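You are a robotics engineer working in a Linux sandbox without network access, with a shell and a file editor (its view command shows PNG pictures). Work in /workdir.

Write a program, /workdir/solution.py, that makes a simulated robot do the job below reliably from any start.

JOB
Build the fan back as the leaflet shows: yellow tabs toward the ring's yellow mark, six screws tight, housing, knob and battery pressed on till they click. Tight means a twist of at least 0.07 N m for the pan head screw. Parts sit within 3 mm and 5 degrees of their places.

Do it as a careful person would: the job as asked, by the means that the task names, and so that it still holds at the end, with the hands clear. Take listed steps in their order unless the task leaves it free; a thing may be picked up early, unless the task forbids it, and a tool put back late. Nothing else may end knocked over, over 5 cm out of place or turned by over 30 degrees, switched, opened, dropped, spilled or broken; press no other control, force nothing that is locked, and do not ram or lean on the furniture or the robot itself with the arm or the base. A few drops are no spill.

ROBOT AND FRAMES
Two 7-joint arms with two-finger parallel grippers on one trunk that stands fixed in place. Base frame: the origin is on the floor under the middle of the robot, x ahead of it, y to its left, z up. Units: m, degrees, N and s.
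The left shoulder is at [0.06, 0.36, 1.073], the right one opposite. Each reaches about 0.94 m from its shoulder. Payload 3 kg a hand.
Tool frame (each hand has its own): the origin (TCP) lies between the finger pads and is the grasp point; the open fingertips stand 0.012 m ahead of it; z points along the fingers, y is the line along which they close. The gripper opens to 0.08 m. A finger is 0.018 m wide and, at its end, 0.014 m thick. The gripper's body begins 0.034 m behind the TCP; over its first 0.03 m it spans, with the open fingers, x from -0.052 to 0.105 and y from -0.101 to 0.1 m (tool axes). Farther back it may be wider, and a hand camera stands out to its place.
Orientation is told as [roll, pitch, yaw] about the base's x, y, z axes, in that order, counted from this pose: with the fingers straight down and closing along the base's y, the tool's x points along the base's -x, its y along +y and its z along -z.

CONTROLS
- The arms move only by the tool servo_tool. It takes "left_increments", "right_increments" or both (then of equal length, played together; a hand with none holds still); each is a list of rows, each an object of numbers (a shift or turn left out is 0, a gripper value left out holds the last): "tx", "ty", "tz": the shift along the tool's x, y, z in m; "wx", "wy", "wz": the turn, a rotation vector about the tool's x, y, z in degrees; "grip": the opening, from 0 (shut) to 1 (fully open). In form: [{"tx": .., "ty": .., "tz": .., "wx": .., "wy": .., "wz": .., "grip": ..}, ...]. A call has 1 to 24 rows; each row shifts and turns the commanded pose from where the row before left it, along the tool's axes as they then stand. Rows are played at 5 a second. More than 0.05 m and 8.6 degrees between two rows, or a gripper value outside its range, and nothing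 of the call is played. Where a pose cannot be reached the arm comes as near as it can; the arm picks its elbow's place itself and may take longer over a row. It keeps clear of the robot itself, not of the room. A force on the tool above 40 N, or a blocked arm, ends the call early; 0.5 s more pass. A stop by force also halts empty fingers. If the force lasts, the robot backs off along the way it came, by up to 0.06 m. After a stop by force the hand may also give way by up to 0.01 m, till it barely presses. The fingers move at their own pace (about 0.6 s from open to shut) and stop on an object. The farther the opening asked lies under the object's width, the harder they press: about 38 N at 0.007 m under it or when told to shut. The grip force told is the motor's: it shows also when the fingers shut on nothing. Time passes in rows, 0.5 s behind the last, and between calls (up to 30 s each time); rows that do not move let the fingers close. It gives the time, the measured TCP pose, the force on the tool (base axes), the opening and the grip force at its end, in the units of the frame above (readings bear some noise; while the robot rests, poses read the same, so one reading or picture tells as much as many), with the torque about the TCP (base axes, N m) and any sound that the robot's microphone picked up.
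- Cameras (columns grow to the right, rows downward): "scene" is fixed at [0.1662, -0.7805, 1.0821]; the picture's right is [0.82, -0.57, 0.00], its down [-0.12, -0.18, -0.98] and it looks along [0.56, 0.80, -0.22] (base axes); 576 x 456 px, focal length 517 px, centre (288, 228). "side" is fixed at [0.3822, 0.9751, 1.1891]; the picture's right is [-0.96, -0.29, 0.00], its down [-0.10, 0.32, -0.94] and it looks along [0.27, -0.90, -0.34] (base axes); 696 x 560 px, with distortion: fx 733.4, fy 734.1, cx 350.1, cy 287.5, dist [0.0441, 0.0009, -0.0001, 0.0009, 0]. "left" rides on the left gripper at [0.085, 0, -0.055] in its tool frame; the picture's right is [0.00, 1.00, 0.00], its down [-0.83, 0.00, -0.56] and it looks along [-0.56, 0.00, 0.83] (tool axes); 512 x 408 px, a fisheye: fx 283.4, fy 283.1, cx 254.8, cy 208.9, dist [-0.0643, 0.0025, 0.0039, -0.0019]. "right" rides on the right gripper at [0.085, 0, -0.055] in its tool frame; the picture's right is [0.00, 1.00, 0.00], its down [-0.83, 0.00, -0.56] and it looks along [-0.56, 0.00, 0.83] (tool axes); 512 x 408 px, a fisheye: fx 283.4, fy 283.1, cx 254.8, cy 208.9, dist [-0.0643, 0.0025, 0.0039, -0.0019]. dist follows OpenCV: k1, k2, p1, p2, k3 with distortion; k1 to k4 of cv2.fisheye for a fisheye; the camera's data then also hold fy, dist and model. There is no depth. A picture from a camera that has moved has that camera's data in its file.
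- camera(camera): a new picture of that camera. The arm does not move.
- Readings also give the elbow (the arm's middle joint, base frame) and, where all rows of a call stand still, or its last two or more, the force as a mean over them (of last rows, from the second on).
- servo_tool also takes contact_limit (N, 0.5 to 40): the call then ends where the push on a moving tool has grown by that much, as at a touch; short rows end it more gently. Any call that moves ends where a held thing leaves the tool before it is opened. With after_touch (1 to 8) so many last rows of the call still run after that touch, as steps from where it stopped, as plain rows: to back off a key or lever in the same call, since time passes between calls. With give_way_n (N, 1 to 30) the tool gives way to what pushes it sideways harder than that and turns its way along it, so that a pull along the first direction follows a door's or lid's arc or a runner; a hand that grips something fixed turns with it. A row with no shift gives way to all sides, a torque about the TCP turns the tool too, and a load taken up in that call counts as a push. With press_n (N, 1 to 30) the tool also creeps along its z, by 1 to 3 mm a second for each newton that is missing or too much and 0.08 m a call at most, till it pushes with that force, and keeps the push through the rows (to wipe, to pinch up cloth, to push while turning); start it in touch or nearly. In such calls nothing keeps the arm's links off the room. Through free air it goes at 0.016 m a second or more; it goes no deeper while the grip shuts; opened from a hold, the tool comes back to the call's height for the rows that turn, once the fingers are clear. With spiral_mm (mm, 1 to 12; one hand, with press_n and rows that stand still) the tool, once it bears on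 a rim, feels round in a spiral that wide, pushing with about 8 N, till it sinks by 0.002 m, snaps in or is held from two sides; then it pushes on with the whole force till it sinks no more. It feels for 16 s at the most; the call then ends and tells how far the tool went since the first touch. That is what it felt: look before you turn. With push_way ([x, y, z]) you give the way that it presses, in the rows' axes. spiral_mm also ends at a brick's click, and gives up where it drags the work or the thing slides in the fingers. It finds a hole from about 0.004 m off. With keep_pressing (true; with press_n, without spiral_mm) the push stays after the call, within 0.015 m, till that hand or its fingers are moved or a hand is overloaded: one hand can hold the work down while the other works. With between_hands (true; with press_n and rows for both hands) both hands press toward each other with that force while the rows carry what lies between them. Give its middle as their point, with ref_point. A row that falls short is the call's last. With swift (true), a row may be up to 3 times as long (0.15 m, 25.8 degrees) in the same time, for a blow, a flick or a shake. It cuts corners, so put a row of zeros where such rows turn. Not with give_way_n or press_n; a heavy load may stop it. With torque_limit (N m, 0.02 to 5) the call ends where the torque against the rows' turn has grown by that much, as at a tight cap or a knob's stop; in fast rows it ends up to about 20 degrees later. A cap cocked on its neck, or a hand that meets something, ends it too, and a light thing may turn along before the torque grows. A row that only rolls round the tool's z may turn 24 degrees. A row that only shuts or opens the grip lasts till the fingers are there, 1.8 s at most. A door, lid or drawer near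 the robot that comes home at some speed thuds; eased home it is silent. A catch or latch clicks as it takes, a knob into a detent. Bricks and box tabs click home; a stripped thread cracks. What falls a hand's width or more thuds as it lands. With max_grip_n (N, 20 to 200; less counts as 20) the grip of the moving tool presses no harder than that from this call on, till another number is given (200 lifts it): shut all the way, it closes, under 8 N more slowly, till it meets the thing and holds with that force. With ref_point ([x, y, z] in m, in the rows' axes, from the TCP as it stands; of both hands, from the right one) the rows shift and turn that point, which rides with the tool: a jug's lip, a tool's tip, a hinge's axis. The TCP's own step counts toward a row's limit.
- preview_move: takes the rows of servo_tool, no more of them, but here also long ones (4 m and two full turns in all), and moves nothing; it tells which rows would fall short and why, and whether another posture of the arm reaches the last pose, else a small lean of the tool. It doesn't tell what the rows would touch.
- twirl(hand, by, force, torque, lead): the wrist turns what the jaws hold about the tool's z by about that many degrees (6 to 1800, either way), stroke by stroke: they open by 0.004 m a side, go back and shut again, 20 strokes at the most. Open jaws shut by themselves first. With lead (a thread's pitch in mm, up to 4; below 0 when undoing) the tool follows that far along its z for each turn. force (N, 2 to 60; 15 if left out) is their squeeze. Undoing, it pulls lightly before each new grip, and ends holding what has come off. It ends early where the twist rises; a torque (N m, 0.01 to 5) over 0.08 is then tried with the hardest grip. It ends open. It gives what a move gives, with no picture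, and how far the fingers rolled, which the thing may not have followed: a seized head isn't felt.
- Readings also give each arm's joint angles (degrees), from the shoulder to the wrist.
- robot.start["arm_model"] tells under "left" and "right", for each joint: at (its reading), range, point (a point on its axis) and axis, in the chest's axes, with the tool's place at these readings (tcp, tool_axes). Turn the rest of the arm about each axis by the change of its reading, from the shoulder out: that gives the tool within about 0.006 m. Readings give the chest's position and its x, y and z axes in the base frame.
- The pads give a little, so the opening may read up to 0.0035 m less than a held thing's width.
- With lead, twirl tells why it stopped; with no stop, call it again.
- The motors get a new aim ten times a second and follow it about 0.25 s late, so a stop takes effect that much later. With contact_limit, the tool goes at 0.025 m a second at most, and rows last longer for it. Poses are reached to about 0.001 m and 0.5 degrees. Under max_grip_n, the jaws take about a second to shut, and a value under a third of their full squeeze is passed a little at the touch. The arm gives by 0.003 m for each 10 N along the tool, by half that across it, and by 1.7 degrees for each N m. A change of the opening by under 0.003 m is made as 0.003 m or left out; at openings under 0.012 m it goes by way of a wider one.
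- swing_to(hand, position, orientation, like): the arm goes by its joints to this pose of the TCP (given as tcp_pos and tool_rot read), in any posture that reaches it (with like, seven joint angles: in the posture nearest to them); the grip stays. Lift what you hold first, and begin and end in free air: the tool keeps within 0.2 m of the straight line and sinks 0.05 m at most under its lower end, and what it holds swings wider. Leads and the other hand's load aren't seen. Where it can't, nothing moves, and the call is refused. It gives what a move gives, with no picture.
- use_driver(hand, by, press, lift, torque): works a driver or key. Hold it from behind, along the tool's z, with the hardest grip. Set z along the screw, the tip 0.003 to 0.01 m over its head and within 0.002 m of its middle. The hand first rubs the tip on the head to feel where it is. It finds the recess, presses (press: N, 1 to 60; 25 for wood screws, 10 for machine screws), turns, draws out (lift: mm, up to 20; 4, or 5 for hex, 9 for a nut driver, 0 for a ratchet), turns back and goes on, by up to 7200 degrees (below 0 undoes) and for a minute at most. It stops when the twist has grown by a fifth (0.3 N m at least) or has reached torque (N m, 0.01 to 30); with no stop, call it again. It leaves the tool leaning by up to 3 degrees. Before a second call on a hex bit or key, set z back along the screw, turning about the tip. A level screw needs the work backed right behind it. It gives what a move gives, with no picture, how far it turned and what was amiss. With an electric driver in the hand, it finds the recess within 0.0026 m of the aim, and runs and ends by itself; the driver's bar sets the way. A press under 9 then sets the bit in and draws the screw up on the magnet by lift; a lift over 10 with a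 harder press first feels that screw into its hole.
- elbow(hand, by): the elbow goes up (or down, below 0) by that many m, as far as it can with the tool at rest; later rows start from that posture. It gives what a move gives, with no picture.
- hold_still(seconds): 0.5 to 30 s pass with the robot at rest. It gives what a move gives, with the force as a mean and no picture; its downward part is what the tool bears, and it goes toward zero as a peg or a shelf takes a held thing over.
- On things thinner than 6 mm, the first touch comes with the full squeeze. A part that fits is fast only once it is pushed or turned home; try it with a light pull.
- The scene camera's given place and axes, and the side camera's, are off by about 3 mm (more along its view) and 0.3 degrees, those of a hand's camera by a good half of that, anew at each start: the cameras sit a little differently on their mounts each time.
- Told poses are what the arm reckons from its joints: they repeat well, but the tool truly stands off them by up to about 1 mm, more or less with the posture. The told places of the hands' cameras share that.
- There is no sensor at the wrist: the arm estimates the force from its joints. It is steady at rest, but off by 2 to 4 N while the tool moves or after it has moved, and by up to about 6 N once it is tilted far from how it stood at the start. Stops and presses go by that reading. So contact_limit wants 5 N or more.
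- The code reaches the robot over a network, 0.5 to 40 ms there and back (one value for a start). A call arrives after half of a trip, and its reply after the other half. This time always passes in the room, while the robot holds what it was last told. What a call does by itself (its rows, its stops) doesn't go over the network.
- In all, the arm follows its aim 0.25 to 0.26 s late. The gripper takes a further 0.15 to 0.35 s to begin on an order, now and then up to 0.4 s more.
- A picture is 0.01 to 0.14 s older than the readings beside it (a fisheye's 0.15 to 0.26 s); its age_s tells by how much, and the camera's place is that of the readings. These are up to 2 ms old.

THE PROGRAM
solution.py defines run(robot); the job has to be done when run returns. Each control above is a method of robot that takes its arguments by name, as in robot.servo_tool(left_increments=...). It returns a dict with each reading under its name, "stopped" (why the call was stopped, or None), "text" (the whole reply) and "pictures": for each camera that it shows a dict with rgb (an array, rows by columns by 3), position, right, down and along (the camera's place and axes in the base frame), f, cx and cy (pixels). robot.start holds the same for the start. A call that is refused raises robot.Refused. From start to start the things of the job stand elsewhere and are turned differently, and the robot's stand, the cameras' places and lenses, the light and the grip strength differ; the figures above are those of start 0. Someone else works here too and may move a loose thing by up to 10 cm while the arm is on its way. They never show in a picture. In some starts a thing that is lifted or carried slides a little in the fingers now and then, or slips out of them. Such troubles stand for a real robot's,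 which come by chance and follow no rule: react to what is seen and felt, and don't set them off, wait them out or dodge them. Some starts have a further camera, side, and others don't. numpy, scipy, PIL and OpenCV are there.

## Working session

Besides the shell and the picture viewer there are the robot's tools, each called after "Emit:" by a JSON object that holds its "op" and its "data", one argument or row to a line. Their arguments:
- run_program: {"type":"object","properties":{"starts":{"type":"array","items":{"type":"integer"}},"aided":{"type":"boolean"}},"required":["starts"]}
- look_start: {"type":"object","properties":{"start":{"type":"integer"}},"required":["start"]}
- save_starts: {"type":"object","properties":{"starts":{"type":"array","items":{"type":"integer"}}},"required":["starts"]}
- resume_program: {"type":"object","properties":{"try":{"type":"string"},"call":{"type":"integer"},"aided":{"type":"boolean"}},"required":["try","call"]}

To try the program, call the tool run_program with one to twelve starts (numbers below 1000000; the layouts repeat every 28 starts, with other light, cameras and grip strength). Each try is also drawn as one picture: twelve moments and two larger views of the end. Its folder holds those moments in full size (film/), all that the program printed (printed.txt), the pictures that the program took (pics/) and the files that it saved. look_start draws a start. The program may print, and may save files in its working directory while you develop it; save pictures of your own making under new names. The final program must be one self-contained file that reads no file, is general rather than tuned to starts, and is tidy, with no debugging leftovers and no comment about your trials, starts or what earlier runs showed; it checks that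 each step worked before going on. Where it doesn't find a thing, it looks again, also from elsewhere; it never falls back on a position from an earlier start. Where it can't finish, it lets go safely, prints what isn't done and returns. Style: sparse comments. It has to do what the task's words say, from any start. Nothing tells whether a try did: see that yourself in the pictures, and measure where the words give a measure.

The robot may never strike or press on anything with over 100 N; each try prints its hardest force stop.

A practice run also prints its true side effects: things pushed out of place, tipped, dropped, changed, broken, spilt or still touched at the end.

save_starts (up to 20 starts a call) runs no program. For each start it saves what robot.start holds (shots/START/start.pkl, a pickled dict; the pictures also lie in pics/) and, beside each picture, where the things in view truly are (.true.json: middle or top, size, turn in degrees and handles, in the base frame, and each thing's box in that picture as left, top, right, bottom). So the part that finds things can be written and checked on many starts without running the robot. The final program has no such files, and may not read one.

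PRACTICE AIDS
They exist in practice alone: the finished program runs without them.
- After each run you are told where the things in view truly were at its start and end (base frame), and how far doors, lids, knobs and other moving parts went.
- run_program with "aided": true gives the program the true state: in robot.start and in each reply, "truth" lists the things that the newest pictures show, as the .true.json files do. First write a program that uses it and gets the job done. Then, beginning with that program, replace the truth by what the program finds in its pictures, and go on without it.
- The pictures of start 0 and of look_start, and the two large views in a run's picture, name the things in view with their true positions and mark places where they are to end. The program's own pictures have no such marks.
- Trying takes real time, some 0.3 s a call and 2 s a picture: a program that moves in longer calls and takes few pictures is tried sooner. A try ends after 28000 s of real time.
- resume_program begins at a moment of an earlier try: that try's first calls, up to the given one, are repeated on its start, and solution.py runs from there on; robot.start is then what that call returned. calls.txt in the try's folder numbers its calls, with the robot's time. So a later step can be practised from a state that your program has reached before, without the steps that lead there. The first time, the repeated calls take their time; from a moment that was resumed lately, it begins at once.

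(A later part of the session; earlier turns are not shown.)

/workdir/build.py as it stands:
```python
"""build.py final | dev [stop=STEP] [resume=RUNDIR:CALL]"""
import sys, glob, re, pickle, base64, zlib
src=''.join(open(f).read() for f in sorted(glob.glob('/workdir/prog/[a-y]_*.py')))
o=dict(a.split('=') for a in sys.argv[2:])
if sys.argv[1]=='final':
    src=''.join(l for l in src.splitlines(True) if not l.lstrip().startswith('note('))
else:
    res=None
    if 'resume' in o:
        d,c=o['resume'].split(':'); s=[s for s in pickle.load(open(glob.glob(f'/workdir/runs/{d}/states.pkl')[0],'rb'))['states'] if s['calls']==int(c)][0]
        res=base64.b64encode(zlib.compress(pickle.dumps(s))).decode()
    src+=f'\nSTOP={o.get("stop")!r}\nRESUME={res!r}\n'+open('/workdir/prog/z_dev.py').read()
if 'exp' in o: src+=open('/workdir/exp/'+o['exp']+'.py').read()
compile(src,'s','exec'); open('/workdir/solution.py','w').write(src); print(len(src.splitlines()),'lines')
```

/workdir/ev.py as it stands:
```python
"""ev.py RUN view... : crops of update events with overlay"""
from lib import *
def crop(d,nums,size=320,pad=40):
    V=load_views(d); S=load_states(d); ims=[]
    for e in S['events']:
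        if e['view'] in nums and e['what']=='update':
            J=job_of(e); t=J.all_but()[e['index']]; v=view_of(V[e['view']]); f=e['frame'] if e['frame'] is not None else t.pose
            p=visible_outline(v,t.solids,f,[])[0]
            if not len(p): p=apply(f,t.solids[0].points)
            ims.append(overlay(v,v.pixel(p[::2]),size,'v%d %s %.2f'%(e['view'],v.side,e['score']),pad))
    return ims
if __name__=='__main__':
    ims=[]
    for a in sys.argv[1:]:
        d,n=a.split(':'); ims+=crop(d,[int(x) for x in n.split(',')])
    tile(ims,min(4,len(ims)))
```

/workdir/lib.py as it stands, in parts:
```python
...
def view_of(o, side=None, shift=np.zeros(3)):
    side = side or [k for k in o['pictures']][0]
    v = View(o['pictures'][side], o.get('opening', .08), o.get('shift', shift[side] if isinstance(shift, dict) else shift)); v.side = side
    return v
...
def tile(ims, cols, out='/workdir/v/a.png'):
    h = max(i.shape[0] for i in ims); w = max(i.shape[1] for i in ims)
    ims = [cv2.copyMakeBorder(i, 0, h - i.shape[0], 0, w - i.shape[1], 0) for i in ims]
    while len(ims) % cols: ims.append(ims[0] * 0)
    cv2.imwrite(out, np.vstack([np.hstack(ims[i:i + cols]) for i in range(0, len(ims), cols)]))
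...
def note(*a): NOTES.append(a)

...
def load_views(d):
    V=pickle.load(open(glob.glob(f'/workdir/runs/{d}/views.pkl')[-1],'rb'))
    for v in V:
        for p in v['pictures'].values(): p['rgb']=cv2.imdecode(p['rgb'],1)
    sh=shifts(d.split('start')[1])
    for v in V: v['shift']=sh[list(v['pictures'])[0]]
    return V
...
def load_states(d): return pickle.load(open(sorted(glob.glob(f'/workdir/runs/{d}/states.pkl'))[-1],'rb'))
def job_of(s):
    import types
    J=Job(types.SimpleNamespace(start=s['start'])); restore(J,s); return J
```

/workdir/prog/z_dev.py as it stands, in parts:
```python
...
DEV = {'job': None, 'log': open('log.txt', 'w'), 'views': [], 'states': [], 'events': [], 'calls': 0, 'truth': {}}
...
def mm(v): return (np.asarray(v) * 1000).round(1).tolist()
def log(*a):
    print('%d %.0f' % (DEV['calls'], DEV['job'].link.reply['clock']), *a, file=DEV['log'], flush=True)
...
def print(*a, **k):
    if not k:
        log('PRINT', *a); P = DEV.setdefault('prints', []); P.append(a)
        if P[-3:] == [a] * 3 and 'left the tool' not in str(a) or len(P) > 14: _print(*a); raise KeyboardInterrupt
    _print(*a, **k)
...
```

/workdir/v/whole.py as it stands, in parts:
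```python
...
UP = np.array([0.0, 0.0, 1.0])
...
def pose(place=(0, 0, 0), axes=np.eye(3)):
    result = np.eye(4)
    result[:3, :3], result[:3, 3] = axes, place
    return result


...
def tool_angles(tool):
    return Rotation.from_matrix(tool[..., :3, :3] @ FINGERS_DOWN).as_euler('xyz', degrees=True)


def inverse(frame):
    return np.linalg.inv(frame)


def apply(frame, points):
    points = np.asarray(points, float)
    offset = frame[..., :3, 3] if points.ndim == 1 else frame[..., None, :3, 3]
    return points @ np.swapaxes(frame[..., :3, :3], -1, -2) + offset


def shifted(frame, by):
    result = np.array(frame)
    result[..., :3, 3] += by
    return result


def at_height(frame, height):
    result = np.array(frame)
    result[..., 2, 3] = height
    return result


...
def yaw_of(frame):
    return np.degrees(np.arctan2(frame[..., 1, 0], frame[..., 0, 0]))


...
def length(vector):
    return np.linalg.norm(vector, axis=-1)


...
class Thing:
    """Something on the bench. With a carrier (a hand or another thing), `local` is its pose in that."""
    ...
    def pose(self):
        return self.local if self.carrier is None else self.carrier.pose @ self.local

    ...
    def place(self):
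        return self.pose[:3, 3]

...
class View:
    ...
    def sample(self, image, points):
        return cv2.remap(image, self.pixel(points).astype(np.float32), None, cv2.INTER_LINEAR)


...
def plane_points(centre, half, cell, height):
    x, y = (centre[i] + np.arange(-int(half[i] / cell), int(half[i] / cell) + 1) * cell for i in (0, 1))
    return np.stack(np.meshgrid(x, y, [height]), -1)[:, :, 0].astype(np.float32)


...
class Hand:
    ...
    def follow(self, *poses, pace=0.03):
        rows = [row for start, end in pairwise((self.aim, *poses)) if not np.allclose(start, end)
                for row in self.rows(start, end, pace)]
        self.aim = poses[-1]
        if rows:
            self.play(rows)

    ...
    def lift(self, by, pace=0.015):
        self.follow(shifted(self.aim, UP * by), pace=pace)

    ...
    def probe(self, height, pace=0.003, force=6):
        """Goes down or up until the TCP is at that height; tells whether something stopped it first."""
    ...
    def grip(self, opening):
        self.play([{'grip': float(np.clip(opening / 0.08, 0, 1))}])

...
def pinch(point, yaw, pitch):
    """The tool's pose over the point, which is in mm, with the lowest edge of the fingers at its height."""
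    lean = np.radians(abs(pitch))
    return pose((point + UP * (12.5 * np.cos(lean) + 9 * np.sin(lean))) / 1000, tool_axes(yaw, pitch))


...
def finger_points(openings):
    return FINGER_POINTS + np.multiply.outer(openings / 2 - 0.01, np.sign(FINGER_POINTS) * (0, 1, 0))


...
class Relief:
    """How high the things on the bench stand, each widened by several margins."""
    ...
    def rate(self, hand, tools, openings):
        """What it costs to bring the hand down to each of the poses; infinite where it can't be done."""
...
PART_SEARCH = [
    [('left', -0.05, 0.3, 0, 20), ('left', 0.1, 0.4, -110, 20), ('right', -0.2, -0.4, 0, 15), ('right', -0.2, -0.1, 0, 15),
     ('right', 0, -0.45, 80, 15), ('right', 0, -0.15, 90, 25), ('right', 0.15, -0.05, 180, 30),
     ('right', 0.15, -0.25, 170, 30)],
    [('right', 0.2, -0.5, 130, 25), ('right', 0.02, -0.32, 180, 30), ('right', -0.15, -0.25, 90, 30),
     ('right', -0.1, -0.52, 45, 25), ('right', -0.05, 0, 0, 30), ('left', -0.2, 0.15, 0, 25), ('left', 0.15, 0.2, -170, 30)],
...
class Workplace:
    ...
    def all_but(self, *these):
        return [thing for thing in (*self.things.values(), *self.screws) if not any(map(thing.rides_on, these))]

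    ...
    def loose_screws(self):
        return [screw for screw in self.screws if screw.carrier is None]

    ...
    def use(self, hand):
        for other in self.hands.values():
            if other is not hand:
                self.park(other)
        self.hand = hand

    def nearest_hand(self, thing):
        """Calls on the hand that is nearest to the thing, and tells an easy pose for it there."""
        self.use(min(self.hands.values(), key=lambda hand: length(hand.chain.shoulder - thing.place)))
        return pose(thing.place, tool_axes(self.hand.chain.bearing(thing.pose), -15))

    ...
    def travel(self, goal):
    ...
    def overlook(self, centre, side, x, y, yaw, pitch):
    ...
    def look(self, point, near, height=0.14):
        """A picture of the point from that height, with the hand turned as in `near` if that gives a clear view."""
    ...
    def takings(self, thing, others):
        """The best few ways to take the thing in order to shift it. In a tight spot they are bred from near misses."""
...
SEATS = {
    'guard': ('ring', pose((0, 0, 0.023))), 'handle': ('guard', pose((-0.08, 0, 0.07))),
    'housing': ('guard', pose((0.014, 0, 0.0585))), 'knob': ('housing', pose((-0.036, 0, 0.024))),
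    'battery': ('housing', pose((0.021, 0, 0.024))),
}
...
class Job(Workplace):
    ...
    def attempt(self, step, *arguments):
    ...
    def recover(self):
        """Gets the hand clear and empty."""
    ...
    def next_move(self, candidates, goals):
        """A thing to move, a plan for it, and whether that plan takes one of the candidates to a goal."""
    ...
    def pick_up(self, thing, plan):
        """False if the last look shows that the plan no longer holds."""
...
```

View /workdir/v/a.png

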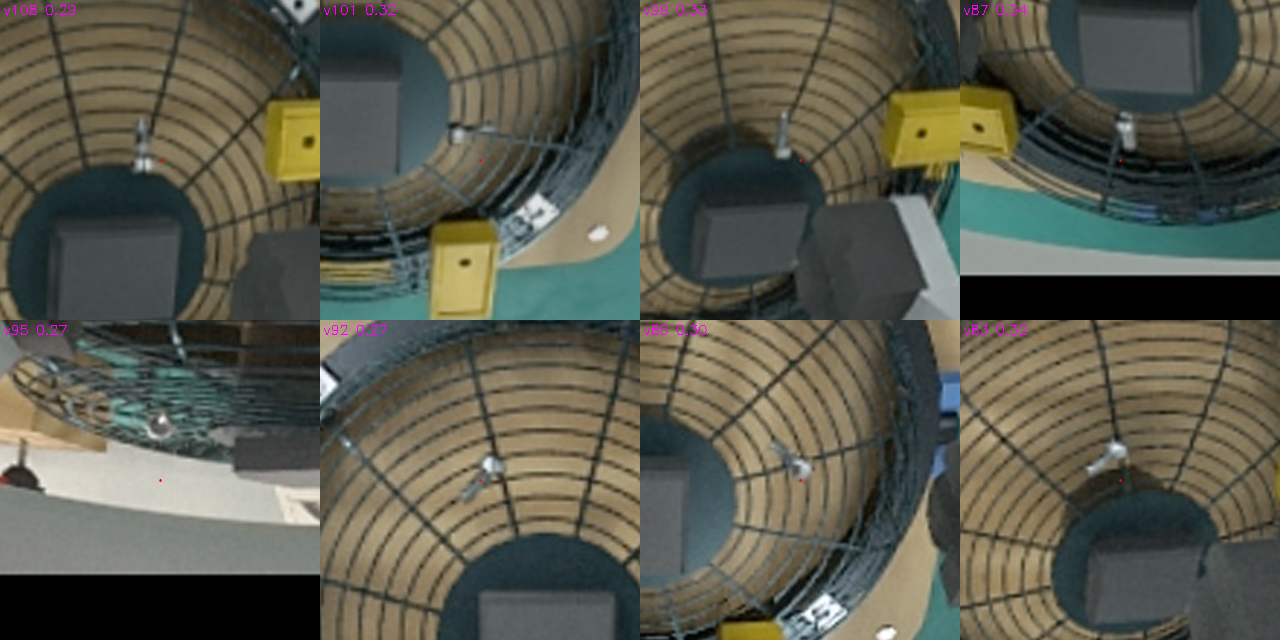

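```bash
cd /workdir && cat t23.py; ls exp; python t23.py '03[3-7]_*' 2>&1 | cut -c1-200 | tail -50
```

```text
import re,glob,sys
for f in sorted(glob.glob('runs/0[23]*/log.txt')):
    L=open(f).read().split('\n'); g=None; n=sum('gripped' in l for l in L); out=[]
    for i,l in enumerate(L):
        if ' plan ' in l: p=l
        if 'gripped' in l: g=l
        if '!' in l and 'left the tool' in l:
            out.append('%s %s +%dcalls +%ds'%(l.split()[0],re.search(r'plan (.*?\])',p).group(1),int(l.split()[0])-int(g.split()[0]),int(l.split()[1])-int(g.split()[1])))
    if n>3: print(f.split('/')[1],n,'grips',out)
probe.py
swing.py
022_start14 15 grips ['407 lying screw [406.3, -185.4, 751.8] +2calls +8s', '522 lying screw [396.1, -169.0, 751.8] +1calls +1s']
022_start2 12 grips []
026_start14 9 grips []
026_start2 24 grips []
027_start2 13 grips []
031_start2 5 grips []
032_start11 27 grips []
032_start13 25 grips []
032_start14 21 grips ['61 lying screw [391.2, -181.0, 751.8] +2calls +3s', '134 lying screw [594.9, -128.5, 751.8] +3calls +5s']
032_start2 24 grips []
032_start21 18 grips []
032_start3 15 grips ['124 lying screw [715.3, -325.6, 751.8] +2calls +5s']
033_start12 17 grips []
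033_start16 14 grips []
033_start19 32 grips []
033_start21 31 grips []
033_start3 17 grips []
033_start4 19 grips ['259 lying screw [717.2, -289.0, 751.8] +3calls +4s']
033_start6 37 grips ['119 lying screw [581.7, -253.9, 751.8] +2calls +3s', '211 lying screw [589.5, -254.0, 751.8] +3calls +4s', '524 standing screw [689.6, -136.6, 762.0] +2calls +2s', '1242 knob [70
033_start9 13 grips ['215 lying screw [596.4, -215.4, 751.8] +4calls +5s', '279 lying screw [616.4, -250.4, 751.8] +3calls +6s', '323 lying screw [639.1, -217.3, 751.8] +3calls +7s']
035_start19 27 grips []
035_start4 24 grips ['259 lying screw [637.9, -140.9, 751.8] +11calls +17s']
035_start92 4 grips ['178 lying screw [307.3, -355.8, 751.8] +14calls +19s']
036_start103 37 grips ['319 lying screw [769.6, -184.7, 751.8] +8calls +14s', '381 lying screw [725.4, -420.2, 751.8] +2calls +4s', '507 lying screw [578.3, -273.2, 751.8] +5calls +7s', '636 lying scr
036_start9 19 grips ['224 lying screw [801.5, -199.6, 751.8] +2calls +2s']
036_start91 32 grips []
036_start92 4 grips ['126 lying screw [305.7, -412.3, 751.8] +3calls +5s']
037_start112 21 grips []
037_start113 28 grips []
037_start117 23 grips []
037_start120 27 grips []
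037_start127 17 grips ['169 lying screw [524.7, -213.1, 751.8] +4calls +6s', '475 lying screw [502.3, -221.3, 751.8] +11calls +14s', '733 standing screw [560.1, -35.1, 762.0] +6calls +8s']
037_start129 26 grips ['352 lying screw [735.6, -141.6, 751.8] +6calls +10s']
037_start130 15 grips ['374 lying screw [837.9, -168.6, 751.8] +7calls +11s', '654 standing screw [640.7, -235.9, 762.0] +6calls +8s']
037_start135 25 grips []
```

```bash
cd /workdir && cat exp/probe.py | head -30; ./lg 037_start112 | grep -n -i "handle" | head -30 | cut -c1-170
```

```text
def tighten(self, hole):
    driver, guard = self['driver'], self['guard']
    if driver.carrier is None:
        self.fetch([driver], self.driver_goals(guard.pose, hole))
    hand, goals = self.hand, self.driver_goals(guard.pose, hole)
    k = self.choose(driver, goals)
    self.bring(driver, goals[k], 0.014)
    view = hand.picture(); note('picture', 'tip', view)
    f, s = fit(guard.solids, guard.pose, [view], sliding(.006), [o for o in self.all_but() if o is not guard], hole, .03)
    guard.put(f, guard.carrier)
    goal = self.driver_goals(guard.pose, hole)[k]
    def tr():
        T = self.link.reply['truth']; sh = [x for x in T if x['name'].endswith('shaft')][0]
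        sc = [x for x in T if x['name'] == 'pan head screw' and length(np.array(x['centre']) - sh['pivot']) < .05]
        return (mm(np.array(sh['pivot']) - sc[0]['centre']), sc[0]['centre'][2], sc[0]['yaw']) if sc else None, sh['now']
    n = len(self.tight); res = []
    for dx in (range(-7, 8) if n in (0, 1) else (-2, 0, 2)):
        g = shifted(goal, (dx / 1000, 0, 0))
        hand.follow(shifted(g @ inverse(driver.local), UP * 0.008)); hand.settle(driver.local[None, :3, 3])
        hand.lower((g @ inverse(driver.local))[2, 3] - 0.001, 0.001, 5)
        log('probe', dx, mm(driver.place - goal[:3, 3]), hand.reading('contact_force').round(), tr())
        res.append((driver.place[2] + (abs(dx) > 3), dx))
        hand.follow(at_height(hand.aim, (g @ inverse(driver.local))[2, 3] + 0.008))
    g = shifted(goal, (min(res)[1] / 1000, 0, 0))
    hand.follow(shifted(g @ inverse(driver.local), UP * 0.008)); hand.settle(driver.local[None, :3, 3])
    hand.play([{'tz': 0.0}] * 3); log('free', hand.reading('contact_force').round(1), hand.reading('wrist_torque'))
    self.sink(driver, g, 0)
    for force in (10, 14, 14, 14, 14, 14):
        clicked = 'click' in hand.press(force, 8)['text']
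222:785 STEP mount ('handle',)
223:785 plan handle [865.3 -113.7 750] right 2.2 detour [-16 1 81]
225:796 see handle v67 .67 [.1 -.5 0] -.1 err [-.4 2.2 0] yaw -.2 
229:816 plan handle [605.1 -145.4 750] right 0 direct [0 0 30]
230:821 see handle v68 .33 [1.7 2.9 0] 1.3 err [-13.8 19.6 -5] yaw 178.7 tilt 91 
231:821 PRINT mount: the handle is not where it should be
232:861 STEP mount ('handle',)
233:861 plan handle [621.9 -518.5 750] right 0 direct [0 0 -1]
234:868 see handle v77 .42 [-3.4 -.8 0] .4 err [-25.5 396.3 -5] yaw -149.8 tilt 91 
235:868 PRINT mount: the handle is not where it should be
236:908 STEP mount ('handle',)
237:908 plan handle [639.3 -518.6 750] right 0 direct [0 0 0]
238:915 see handle v86 .42 [-5 -1.5 0] -.6 err [-41.3 397.1 -5] yaw -149.8 tilt 91 
240:922 PRINT mount: the grasp on the handle failed
241:963 STEP mount ('handle',)
242:963 plan handle [640.4 -518.7 750] right .1 direct [0 0 -180]
243:969 see handle v95 .38 [2.9 .1 0] -.2 err [-50.4 395.6 -5] yaw -150.2 tilt 91 
244:969 PRINT mount: the handle is not where it should be
246:1012 STEP mount ('handle',)
247:1012 plan handle [640.2 -518.9 750] right .1 direct [0 0 -180]
248:1018 see handle v104 .39 [5.9 -.2 0] -.5 err [-53.2 396.1 -5] yaw -149.9 tilt 91 
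249:1018 PRINT mount: the handle is not where it should be
251:1061 STEP mount ('handle',)
252:1061 plan handle [637.9 -518.5 750] right .1 direct [0 0 -180]
253:1067 see handle v113 .40 [2 0 0] -1 err [-46.9 395.6 -5] yaw -149.1 tilt 91 
254:1067 PRINT mount: the handle is not where it should be
```

```bash
cd /workdir && ./lg 037_start112 785 821 | cut -c1-170; export OMP_NUM_THREADS=1 OPENBLAS_NUM_THREADS=1; python - <<'E'
from lib import *
S=load_states('037_start112'); s=[s for s in S['states'] if s['calls']==785][0]; J=job_of(s)
h=J['handle']; print(yaw_of(h.pose))
th,plan,st=J.next_move([h],(J['guard'].pose@SEATS['handle'][1])[None])
g=plan.grasp; print(plan.cost,g.before[:3,3]*1000,tool_angles(g.before),g.after[:3,3]*1000,g.opening)
E
python ev.py 037_start112:67,68,77
```

```text
785 see guard v66 .58 [.1 .2 0] -.1 err [.8 .2 0] 
785 reach 45 [.6 .6] [.6 .6]
785 STEP mount ('handle',)
785 plan handle [865.3 -113.7 750] right 2.2 detour [-16 1 81]
788 route via 1
796 see handle v67 .67 [.1 -.5 0] -.1 err [-.4 2.2 0] yaw -.2 
801 gripped w 11.9 z .1 err [5.1 .9 6.1] yaw .8 tilt 24
813 brought [.3 -.5 8] F [1 -1 0] w 11.9 err [3.6 -3.1 6] yaw .8 tilt 24 [-16 1 30]
814 sunk [.2 -.4 -1.3] F [-1 -2 0] w 11.9 err [2.7 -3.2 6.3] yaw .8 tilt 24 
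816 plan handle [605.1 -145.4 750] right 0 direct [0 0 30]
821 see handle v68 .33 [1.7 2.9 0] 1.3 err [-13.8 19.6 -5] yaw 178.7 tilt 91 
821 PRINT mount: the handle is not where it should be
-20.71644826087265
1.5415169710777232 [-14.39049325   8.36852048  45.33780293] [-14.12698185  -9.48972414  89.96949359] [-12.66689105   8.22986802  45.72063972] 0.030455005592421258
```

View /workdir/v/a.png

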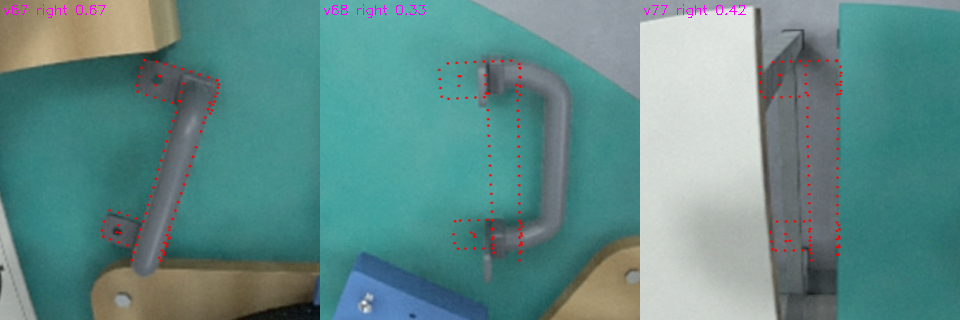

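```bash
cd /workdir && cat > exp/onguard.py <<'E'

def build(self):
    self.attempt(self.find_ring); self.attempt(self.survey); self.attempt(self.mount, 'guard')
    guard = self['guard']; rng = np.random.default_rng(int(guard.place[0] * 1e6))
    self.use(self.hands['right']); hand = self.hand; hand.grip(0)
    out = []
    for r in (50, 65, 75, 85, 95, 105, 115):
        p = guard.place + (-r / 1000, 0, 0.07)
        tool = pinch(p * 1000, 0, -35); edge = apply(inverse(tool), apply(tool, finger_points(0.0))[np.argmin(apply(tool, finger_points(0.0))[:, 2])]) * (1, 0, 1)
        tool = shifted(tool, p - apply(tool, edge))
        self.travel(tool) if r == 50 else hand.follow(at_height(hand.aim, tool[2, 3]), tool)
        t = hand.probe(tool[2, 3] - 0.04, 0.002, 6)
        out.append((r, round((apply(hand.pose, edge)[2] - guard.place[2]) * 1000, 1), t))
    log('profile', out); hand.lift(0.05)
    for screw, r in zip(list(self.loose_screws()), rng.permutation([30, 55, 70, 82, 95, 108])):
        try:
            plan = self.takings(screw, self.all_but(screw))[0]
            if plan.cost > 4 or not self.pick_up(screw, plan): continue
            a = rng.uniform(0, 2 * np.pi); p = guard.place + (r / 1000 * np.cos(a), r / 1000 * np.sin(a), 0.1)
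            tools = np.array([pinch(p * 1000, y, q) for y in range(0, 360, 30) for q in (0, -20, 20)])
            self.travel(tools[Relief(self.all_but(screw)).rate(self.hand, tools, 0.03).argmin()])
            self.hand.grip(0.03); self.screws.remove(screw); self.hand.lift(0.03)
            v = self.look(p - UP * 0.04, self.hand.aim); note('picture', 'dropped', v)
            log('dropped at', mm(p - guard.place), [(mm(np.array(t['centre']) - guard.place), t['tilt']) for t in self.link.reply['truth'] if t['name'] == 'pan head screw' and length(np.array(t['centre'])[:2] - guard.place[:2]) < .17])
        except Setback as e:
            log('setback', e); self.recover()
    note('step', 'views', ())
    for stops in PART_SEARCH:
        for stop in stops: self.overlook(guard.place, *stop)
    for t in {tuple(t['centre']) for v in DEV['views'][-15:] for t in v['truth'] if t['name'] == 'pan head screw' and t['centre'][2] > .77}:
        s = Thing('screw', pose(t)); note('picture', 'close', self.look(np.array(t), self.nearest_hand(s), 0.135))
Job.build = build
E
python build.py dev exp=onguard; grep -h " find " runs/03[5-7]_*/log.txt | python3 -c "
import sys,re,collections,ast
d=collections.defaultdict(list)
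for l in sys.stdin:
    m=re.search(r'find (.*?) (\[.*)',l); r=max(ast.literal_eval(m.group(2)),key=lambda r:r[0]+.3*r[1]); d[m.group(1)].append(tuple(r))
for k,v in d.items(): print(k,sorted(set(v))[:9])
"
```

```text
2027 linesTraceback (most recent call last):
  File "<string>", line 5, in <module>
    m=re.search(r'find (.*?) (\[.*)',l); r=max(ast.literal_eval(m.group(2)),key=lambda r:r[0]+.3*r[1]); d[m.group(1)].append(tuple(r))
                                                                ^^^^^^^
AttributeError: 'NoneType' object has no attribute 'group'
```

Emit:
{"op": "run_program", "data": {
  "starts": [2,14,24,26],
  "aided": true
}}

```text
start 2: the program ran to its end; ended at 476 s after 364 calls; force stops 1, the hardest at 40 N; side effects: none; picture: runs/038_start2/film.png
truly, at the start (base frame, m): domed wire guard middle [0.604, 0.462, 0.787], turned -51.0 degrees; short carry handle middle [0.706, -0.098, 0.773], turned -94.0 degrees; pan head screw middle [0.637, -0.151, 0.753], turned -16.0 degrees; pan head screw middle [0.403, -0.112, 0.754], turned 26.0 degrees; pan head screw middle [0.456, -0.176, 0.754], turned -32.0 degrees; pan head screw middle [0.657, -0.34, 0.754], turned 94.0 degrees; pan head screw middle [0.624, -0.212, 0.753], turned -116.0 degrees; control housing middle [0.593, -0.279, 0.766], turned -171.0 degrees; ribbed speed knob middle [0.487, -0.099, 0.758], turned -105.0 degrees; small battery middle [0.456, -0.263, 0.772], turned -66.0 degrees; electric cross screwdriver middle [0.729, -0.233, 0.909], turned -90.0 degrees; cross screwdriver middle [0.73, -0.316, 0.851], turned -90.0 degrees; way bar (green end pushed in: it drives in; red: o middle [0.724, -0.233, 0.858], slid to 0.005 (shut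 -0.005, open 0.005); electric cross screwdriver shaft middle [0.73, -0.233, 0.805], turned to -0.0 degrees (shut 0.0, open 360.0); rim ring middle [0.605, 0.1, 0.778], turned -90.0 degrees; leaflet middle [0.943, 0.038, 0.883], turned -94.0 degrees
truly, at the end (base frame, m): domed wire guard middle [0.606, 0.099, 0.822], turned -90.0 degrees; short carry handle middle [0.706, -0.098, 0.773], turned -94.0 degrees; pan head screw middle [0.524, -0.101, 0.753], turned -82.0 degrees; pan head screw middle [0.636, 0.092, 0.846], turned -147.0 degrees; pan head screw middle [0.572, 0.119, 0.846], turned 167.0 degrees; pan head screw middle [0.676, 0.097, 0.852], turned -142.0 degrees; pan head screw middle [0.659, -0.338, 0.753], turned 127.0 degrees; pan head screw middle [0.592, 0.029, 0.846], turned -80.0 degrees; control housing middle [0.593, -0.279, 0.766], turned -171.0 degrees; ribbed speed knob middle [0.487, -0.099, 0.758], turned -105.0 degrees; small battery middle [0.456, -0.263, 0.772], turned -66.0 degrees
truly, parts that move: way bar (green end pushed in: it drives in; red: o slides from -5 (shut) to 5 (open) mm: 5 at the start, 5 to 5 on the way, 5 at the end; electric cross screwdriver shaft turns from 0 (shut) to 360 (open) degrees: -0 at the start, -0 to -0 on the way, -0 at the end

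start 14: the program ran to its end; ended at 487 s after 382 calls; force stops 0; side effects: none; picture: runs/038_start14/film.png
truly, at the start (base frame, m): domed wire guard middle [0.577, 0.42, 0.787], turned -63.0 degrees; short carry handle middle [0.661, -0.182, 0.773], turned -90.0 degrees; pan head screw middle [0.587, -0.124, 0.753], turned -90.0 degrees; pan head screw middle [0.478, -0.25, 0.754], turned -74.0 degrees; pan head screw middle [0.49, -0.334, 0.754], turned 119.0 degrees; pan head screw middle [0.681, -0.131, 0.754], turned -102.0 degrees; pan head screw middle [0.383, -0.126, 0.754], turned 175.0 degrees; pan head screw middle [0.398, -0.174, 0.754], turned -139.0 degrees; control housing middle [0.576, -0.352, 0.766], turned 93.0 degrees; ribbed speed knob middle [0.596, -0.236, 0.758], turned -60.0 degrees; small battery middle [0.408, -0.265, 0.772], turned -163.0 degrees; electric cross screwdriver middle [0.679, -0.283, 0.909], turned -90.0 degrees; rim ring middle [0.555, 0.05, 0.778], turned -90.0 degrees; way bar (green end pushed in: it drives in; red: o middle [0.674, -0.283, 0.858], slid to 0.005 (shut -0.005, open 0.005); cross screwdriver middle [0.68, -0.366, 0.851], turned -90.0 degrees; leaflet middle [0.863, 0.009, 0.883], turned -98.0 degrees
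truly, at the end (base frame, m): domed wire guard middle [0.553, 0.051, 0.822], turned -90.0 degrees; short carry handle middle [0.661, -0.182, 0.773], turned -90.0 degrees; pan head screw middle [0.526, 0.041, 0.846], turned -87.0 degrees; pan head screw middle [0.556, 0.017, 0.846], turned -72.0 degrees; pan head screw middle [0.385, -0.108, 0.753], turned -166.0 degrees; pan head screw middle [0.532, 0.097, 0.846], turned -98.0 degrees; pan head screw middle [0.373, 0.188, 0.753], turned 64.0 degrees; pan head screw middle [0.408, 0.089, 0.765], turned 46.0 degrees; control housing middle [0.576, -0.352, 0.766], turned 93.0 degrees; ribbed speed knob middle [0.596, -0.236, 0.758], turned -60.0 degrees; small battery middle [0.408, -0.265, 0.772], turned -163.0 degrees
truly, parts that move: way bar (green end pushed in: it drives in; red: o slides from -5 (shut) to 5 (open) mm: 5 at the start, 5 to 5 on the way, 5 at the end; electric cross screwdriver shaft turns from 0 (shut) to 360 (open) degrees: -0 at the start, -0 to -0 on the way, -0 at the end

start 24: the program ran to its end; ended at 475 s after 334 calls; force stops 0; side effects: none; picture: runs/038_start24/film.png
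truly, at the start (base frame, m): domed wire guard middle [0.699, 0.237, 0.787], turned -5.0 degrees; short carry handle middle [0.806, -0.28, 0.773], turned 52.0 degrees; pan head screw middle [0.526, -0.349, 0.754], turned 108.0 degrees; pan head screw middle [0.468, -0.186, 0.754], turned -79.0 degrees; pan head screw middle [0.561, -0.269, 0.754], turned -141.0 degrees; pan head screw middle [0.605, -0.214, 0.754], turned 32.0 degrees; pan head screw middle [0.628, -0.375, 0.754], turned 11.0 degrees; pan head screw middle [0.713, -0.367, 0.754], turned -158.0 degrees; control housing middle [0.689, -0.512, 0.766], turned 128.0 degrees; ribbed speed knob middle [0.46, -0.343, 0.758], turned 128.0 degrees; small battery middle [0.57, -0.489, 0.772], turned -100.0 degrees; rim ring middle [0.655, -0.05, 0.778], turned -90.0 degrees; electric cross screwdriver middle [0.779, -0.383, 0.909], turned -90.0 degrees; cross screwdriver middle [0.78, -0.466, 0.851], turned -90.0 degrees; way bar (green end pushed in: it drives in; red: o middle [0.774, -0.383, 0.858], slid to 0.005 (shut -0.005, open 0.005)
truly, at the end (base frame, m): domed wire guard middle [0.654, -0.049, 0.822], turned -90.0 degrees; short carry handle middle [0.806, -0.28, 0.773], turned 52.0 degrees; pan head screw middle [0.568, -0.059, 0.846], turned -61.0 degrees; pan head screw middle [0.63, -0.215, 0.753], turned -111.0 degrees; pan head screw middle [0.648, -0.342, 0.753], turned 149.0 degrees; pan head screw middle [0.868, -0.195, 0.753], turned -95.0 degrees; pan head screw middle [0.713, -0.367, 0.754], turned -158.0 degrees; control housing middle [0.689, -0.512, 0.766], turned 128.0 degrees; ribbed speed knob middle [0.46, -0.343, 0.758], turned 128.0 degrees; small battery middle [0.57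, -0.489, 0.772], turned -100.0 degrees
truly, parts that move: way bar (green end pushed in: it drives in; red: o slides from -5 (shut) to 5 (open) mm: 5 at the start, 5 to 5 on the way, 5 at the end; electric cross screwdriver shaft turns from 0 (shut) to 360 (open) degrees: -0 at the start, -0 to -0 on the way, -0 at the end

start 26: the program ran to its end; ended at 475 s after 371 calls; force stops 0; side effects: fb screw2 on the floor; picture: runs/038_start26/film.png
truly, at the start (base frame, m): domed wire guard middle [0.642, 0.505, 0.787], turned -92.0 degrees; short carry handle middle [0.753, -0.121, 0.773], turned 103.0 degrees; pan head screw middle [0.59, -0.311, 0.754], turned -58.0 degrees; pan head screw middle [0.556, -0.126, 0.754], turned 97.0 degrees; pan head screw middle [0.522, -0.153, 0.754], turned 147.0 degrees; pan head screw middle [0.631, -0.334, 0.753], turned 114.0 degrees; pan head screw middle [0.457, -0.062, 0.754], turned -51.0 degrees; pan head screw middle [0.485, -0.113, 0.754], turned 7.0 degrees; control housing middle [0.694, -0.248, 0.766], turned -89.0 degrees; ribbed speed knob middle [0.599, -0.259, 0.758], turned 26.0 degrees; small battery middle [0.501, -0.25, 0.772], turned -88.0 degrees; rim ring middle [0.655, 0.1, 0.778], turned -90.0 degrees; electric cross screwdriver middle [0.779, -0.233, 0.909], turned -90.0 degrees; cross screwdriver middle [0.78, -0.316, 0.851], turned -90.0 degrees; way bar (green end pushed in: it drives in; red: o middle [0.774, -0.233, 0.858], slid to 0.005 (shut -0.005, open 0.005); electric cross screwdriver shaft middle [0.78, -0.233, 0.805], turned to -0.0 degrees (shut 0.0, open 360.0)
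truly, at the end (base frame, m): domed wire guard middle [0.655, 0.1, 0.822], turned -90.0 degrees; short carry handle middle [0.753, -0.121, 0.773], turned 103.0 degrees; pan head screw middle [0.662, 0.137, 0.846], turned 148.0 degrees; pan head screw middle [0.199, 0.166, 0.003], turned -136.0 degrees; pan head screw middle [0.515, 0.018, 0.765], turned -149.0 degrees; pan head screw middle [0.713, 0.11, 0.846], turned -32.0 degrees; pan head screw middle [0.211, -0.069, 0.049], turned 151.0 degrees; pan head screw middle [0.661, 0.182, 0.846], turned 117.0 degrees; control housing middle [0.694, -0.248, 0.766], turned -89.0 degrees; ribbed speed knob middle [0.599, -0.259, 0.758], turned 26.0 degrees; small battery middle [0.501, -0.25, 0.772], turned -88.0 degrees
truly, parts that move: way bar (green end pushed in: it drives in; red: o slides from -5 (shut) to 5 (open) mm: 5 at the start, 5 to 5 on the way, 5 at the end; electric cross screwdriver shaft turns from 0 (shut) to 360 (open) degrees: -0 at the start, -0 to -0 on the way, -0 at the end
```

```bash
cd /workdir && for s in 2 14 24 26; do echo == $s; grep -h "profile\|dropped at\|setback\|PRINT\|   !" runs/038_start$s/log.txt | sed 's/np.float64//g' | cut -c1-260; done
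```

```text
== 2
121 172 profile [(50, (58.5), True), (65, (58.5), True), (75, (58.5), True), (85, (58.5), True), (95, (58.5), True), (105, (53.9), True), (115, (47.8), True)]
147 206 dropped at [-11.3, -69.1, 100.0] [([-13.2, -69.5, 61.0], 80)]
173 236 dropped at [49.8, -23.4, 100.0] [([30.8, -6.5, 61.0], 80), ([-13.2, -69.5, 61.0], 80)]
197 265 dropped at [-18.5, -106.4, 100.0] [([30.8, -6.5, 61.0], 80), ([-13.2, -69.5, 61.0], 80)]
224 306 dropped at [-26.8, 13.5, 100.0] [([30.8, -6.5, 61.0], 80), ([-33.2, 20.5, 61.0], 80), ([-13.2, -69.5, 61.0], 80)]
239 332    ! stopped in row 1 (right hand): the force on the tool passed its limit at 40 N (the readings are from after the stop)
239 332 setback stopped in row 1 (right hand): the force on the tool passed its limit at 40 N (the readings are from after the stop); the commanded pose is now the measured one
273 374 dropped at [75.4, 32.3, 100.0] [([30.8, -6.5, 61.0], 80), ([-33.2, 20.5, 61.0], 80), ([70.8, -1.5, 67.0], 180), ([-13.2, -69.5, 61.0], 80)]
== 14
127 183 profile [(50, (58.2), True), (65, (58.0), True), (75, (58.1), True), (85, (58.5), True), (95, (58.1), True), (105, (54.3), True), (115, (48.8), True)]
158 227 dropped at [-67.0, -47.3, 100.0] [([-27.4, -9.3, 61.0], 80)]
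186 258 dropped at [-63.8, 28.8, 100.0] [([-27.4, -9.3, 61.0], 80), ([-21.4, 46.7, 61.0], 80)]
207 283 dropped at [-13.9, -26.6, 100.0] [([-27.4, -9.3, 61.0], 80), ([2.6, -33.3, 61.0], 80), ([-21.4, 46.7, 61.0], 80)]
229 308 dropped at [-74.3, 59.2, 100.0] [([-27.4, -9.3, 61.0], 80), ([2.6, -33.3, 61.0], 80), ([-21.4, 46.7, 61.0], 80)]
262 350 dropped at [-54.9, 2.8, 100.0] [([-27.4, -9.3, 61.0], 80), ([2.6, -33.3, 61.0], 80), ([-21.4, 46.7, 61.0], 80), ([-145.4, 38.7, -20.0], 80)]
292 387 dropped at [-67.0, -84.7, 100.0] [([-27.4, -9.3, 61.0], 80), ([2.6, -33.3, 61.0], 80), ([-21.4, 46.7, 61.0], 80), ([-145.4, 38.7, -20.0], 80)]
== 24
103 170    ! stopped in row 5 (left hand): it sank and bears again, or is held from two sides
133 218 profile [(50, (58.4), True), (65, (58.6), True), (75, (58.6), True), (85, (58.6), True), (95, (58.2), True), (105, (52.6), True), (115, (46.8), True)]
166 259 dropped at [-26.8, -104.6, 100.0] [([-22.4, -165.1, -32.0], 80)]
197 300 dropped at [94.5, 10.0, 100.0] [([-22.4, -165.1, -32.0], 80)]
226 335 dropped at [-26.1, -14.8, 100.0] [([-84.4, -9.1, 61.0], 80), ([-22.4, -165.1, -32.0], 80)]
252 367 dropped at [-14.4, -80.7, 100.0] [([-84.4, -9.1, 61.0], 80), ([-22.4, -165.1, -32.0], 80)]
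== 26
128 186 profile [(50, (58.8), True), (65, (59.0), True), (75, (58.9), True), (85, (58.8), True), (95, (58.8), True), (105, (54.9), True), (115, (48.7), True)]
155 219 dropped at [10.7, 81.3, 100.0] [([5.8, 82.8, 61.0], 80)]
173 242    ! heard: thud
174 243    ! heard: thud
178 246 dropped at [-107.3, -12.0, 100.0] [([5.8, 82.8, 61.0], 80)]
202 275 dropped at [4.5, 54.8, 100.0] [([6.8, 37.8, 61.0], 80), ([5.8, 82.8, 61.0], 80)]
231 310 dropped at [-67.9, -16.8, 100.0] [([6.8, 37.8, 61.0], 80), ([-140.2, -81.2, -20.0], 80), ([5.8, 82.8, 61.0], 80)]
259 344 dropped at [30.0, 1.6, 100.0] [([6.8, 37.8, 61.0], 80), ([-140.2, -81.2, -20.0], 80), ([57.8, 10.8, 61.0], 80), ([5.8, 82.8, 61.0], 80)]
278 368    ! heard: thud
282 372 dropped at [-92.1, 23.1, 100.0] [([6.8, 37.8, 61.0], 80), ([-140.2, -81.2, -20.0], 80), ([57.8, 10.8, 61.0], 80), ([5.8, 82.8, 61.0], 80)]
```

```bash
cd /workdir && export OMP_NUM_THREADS=1 OPENBLAS_NUM_THREADS=1 && cat > t31.py <<'E'
from lib import *
ims=[]
for d in ('038_start2','038_start14','038_start24','038_start26'):
    V=load_views(d); S=load_states(d)
    ev=[e for e in S['events'] if e['what']=='close'][:2]
    for e in ev:
        J=job_of(e); v=view_of(V[e['view']]); g=J['guard']
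        pts=plane_points(g.place,(.1,.1),.0005,g.place[2]+.0613); im=v.sample(v.rgb,pts)
        ims.append((255*(im[:,:,::-1]/255)**.8).astype(np.uint8))
tile(ims,4)
E
python t31.py
```

```text
(no output)
```

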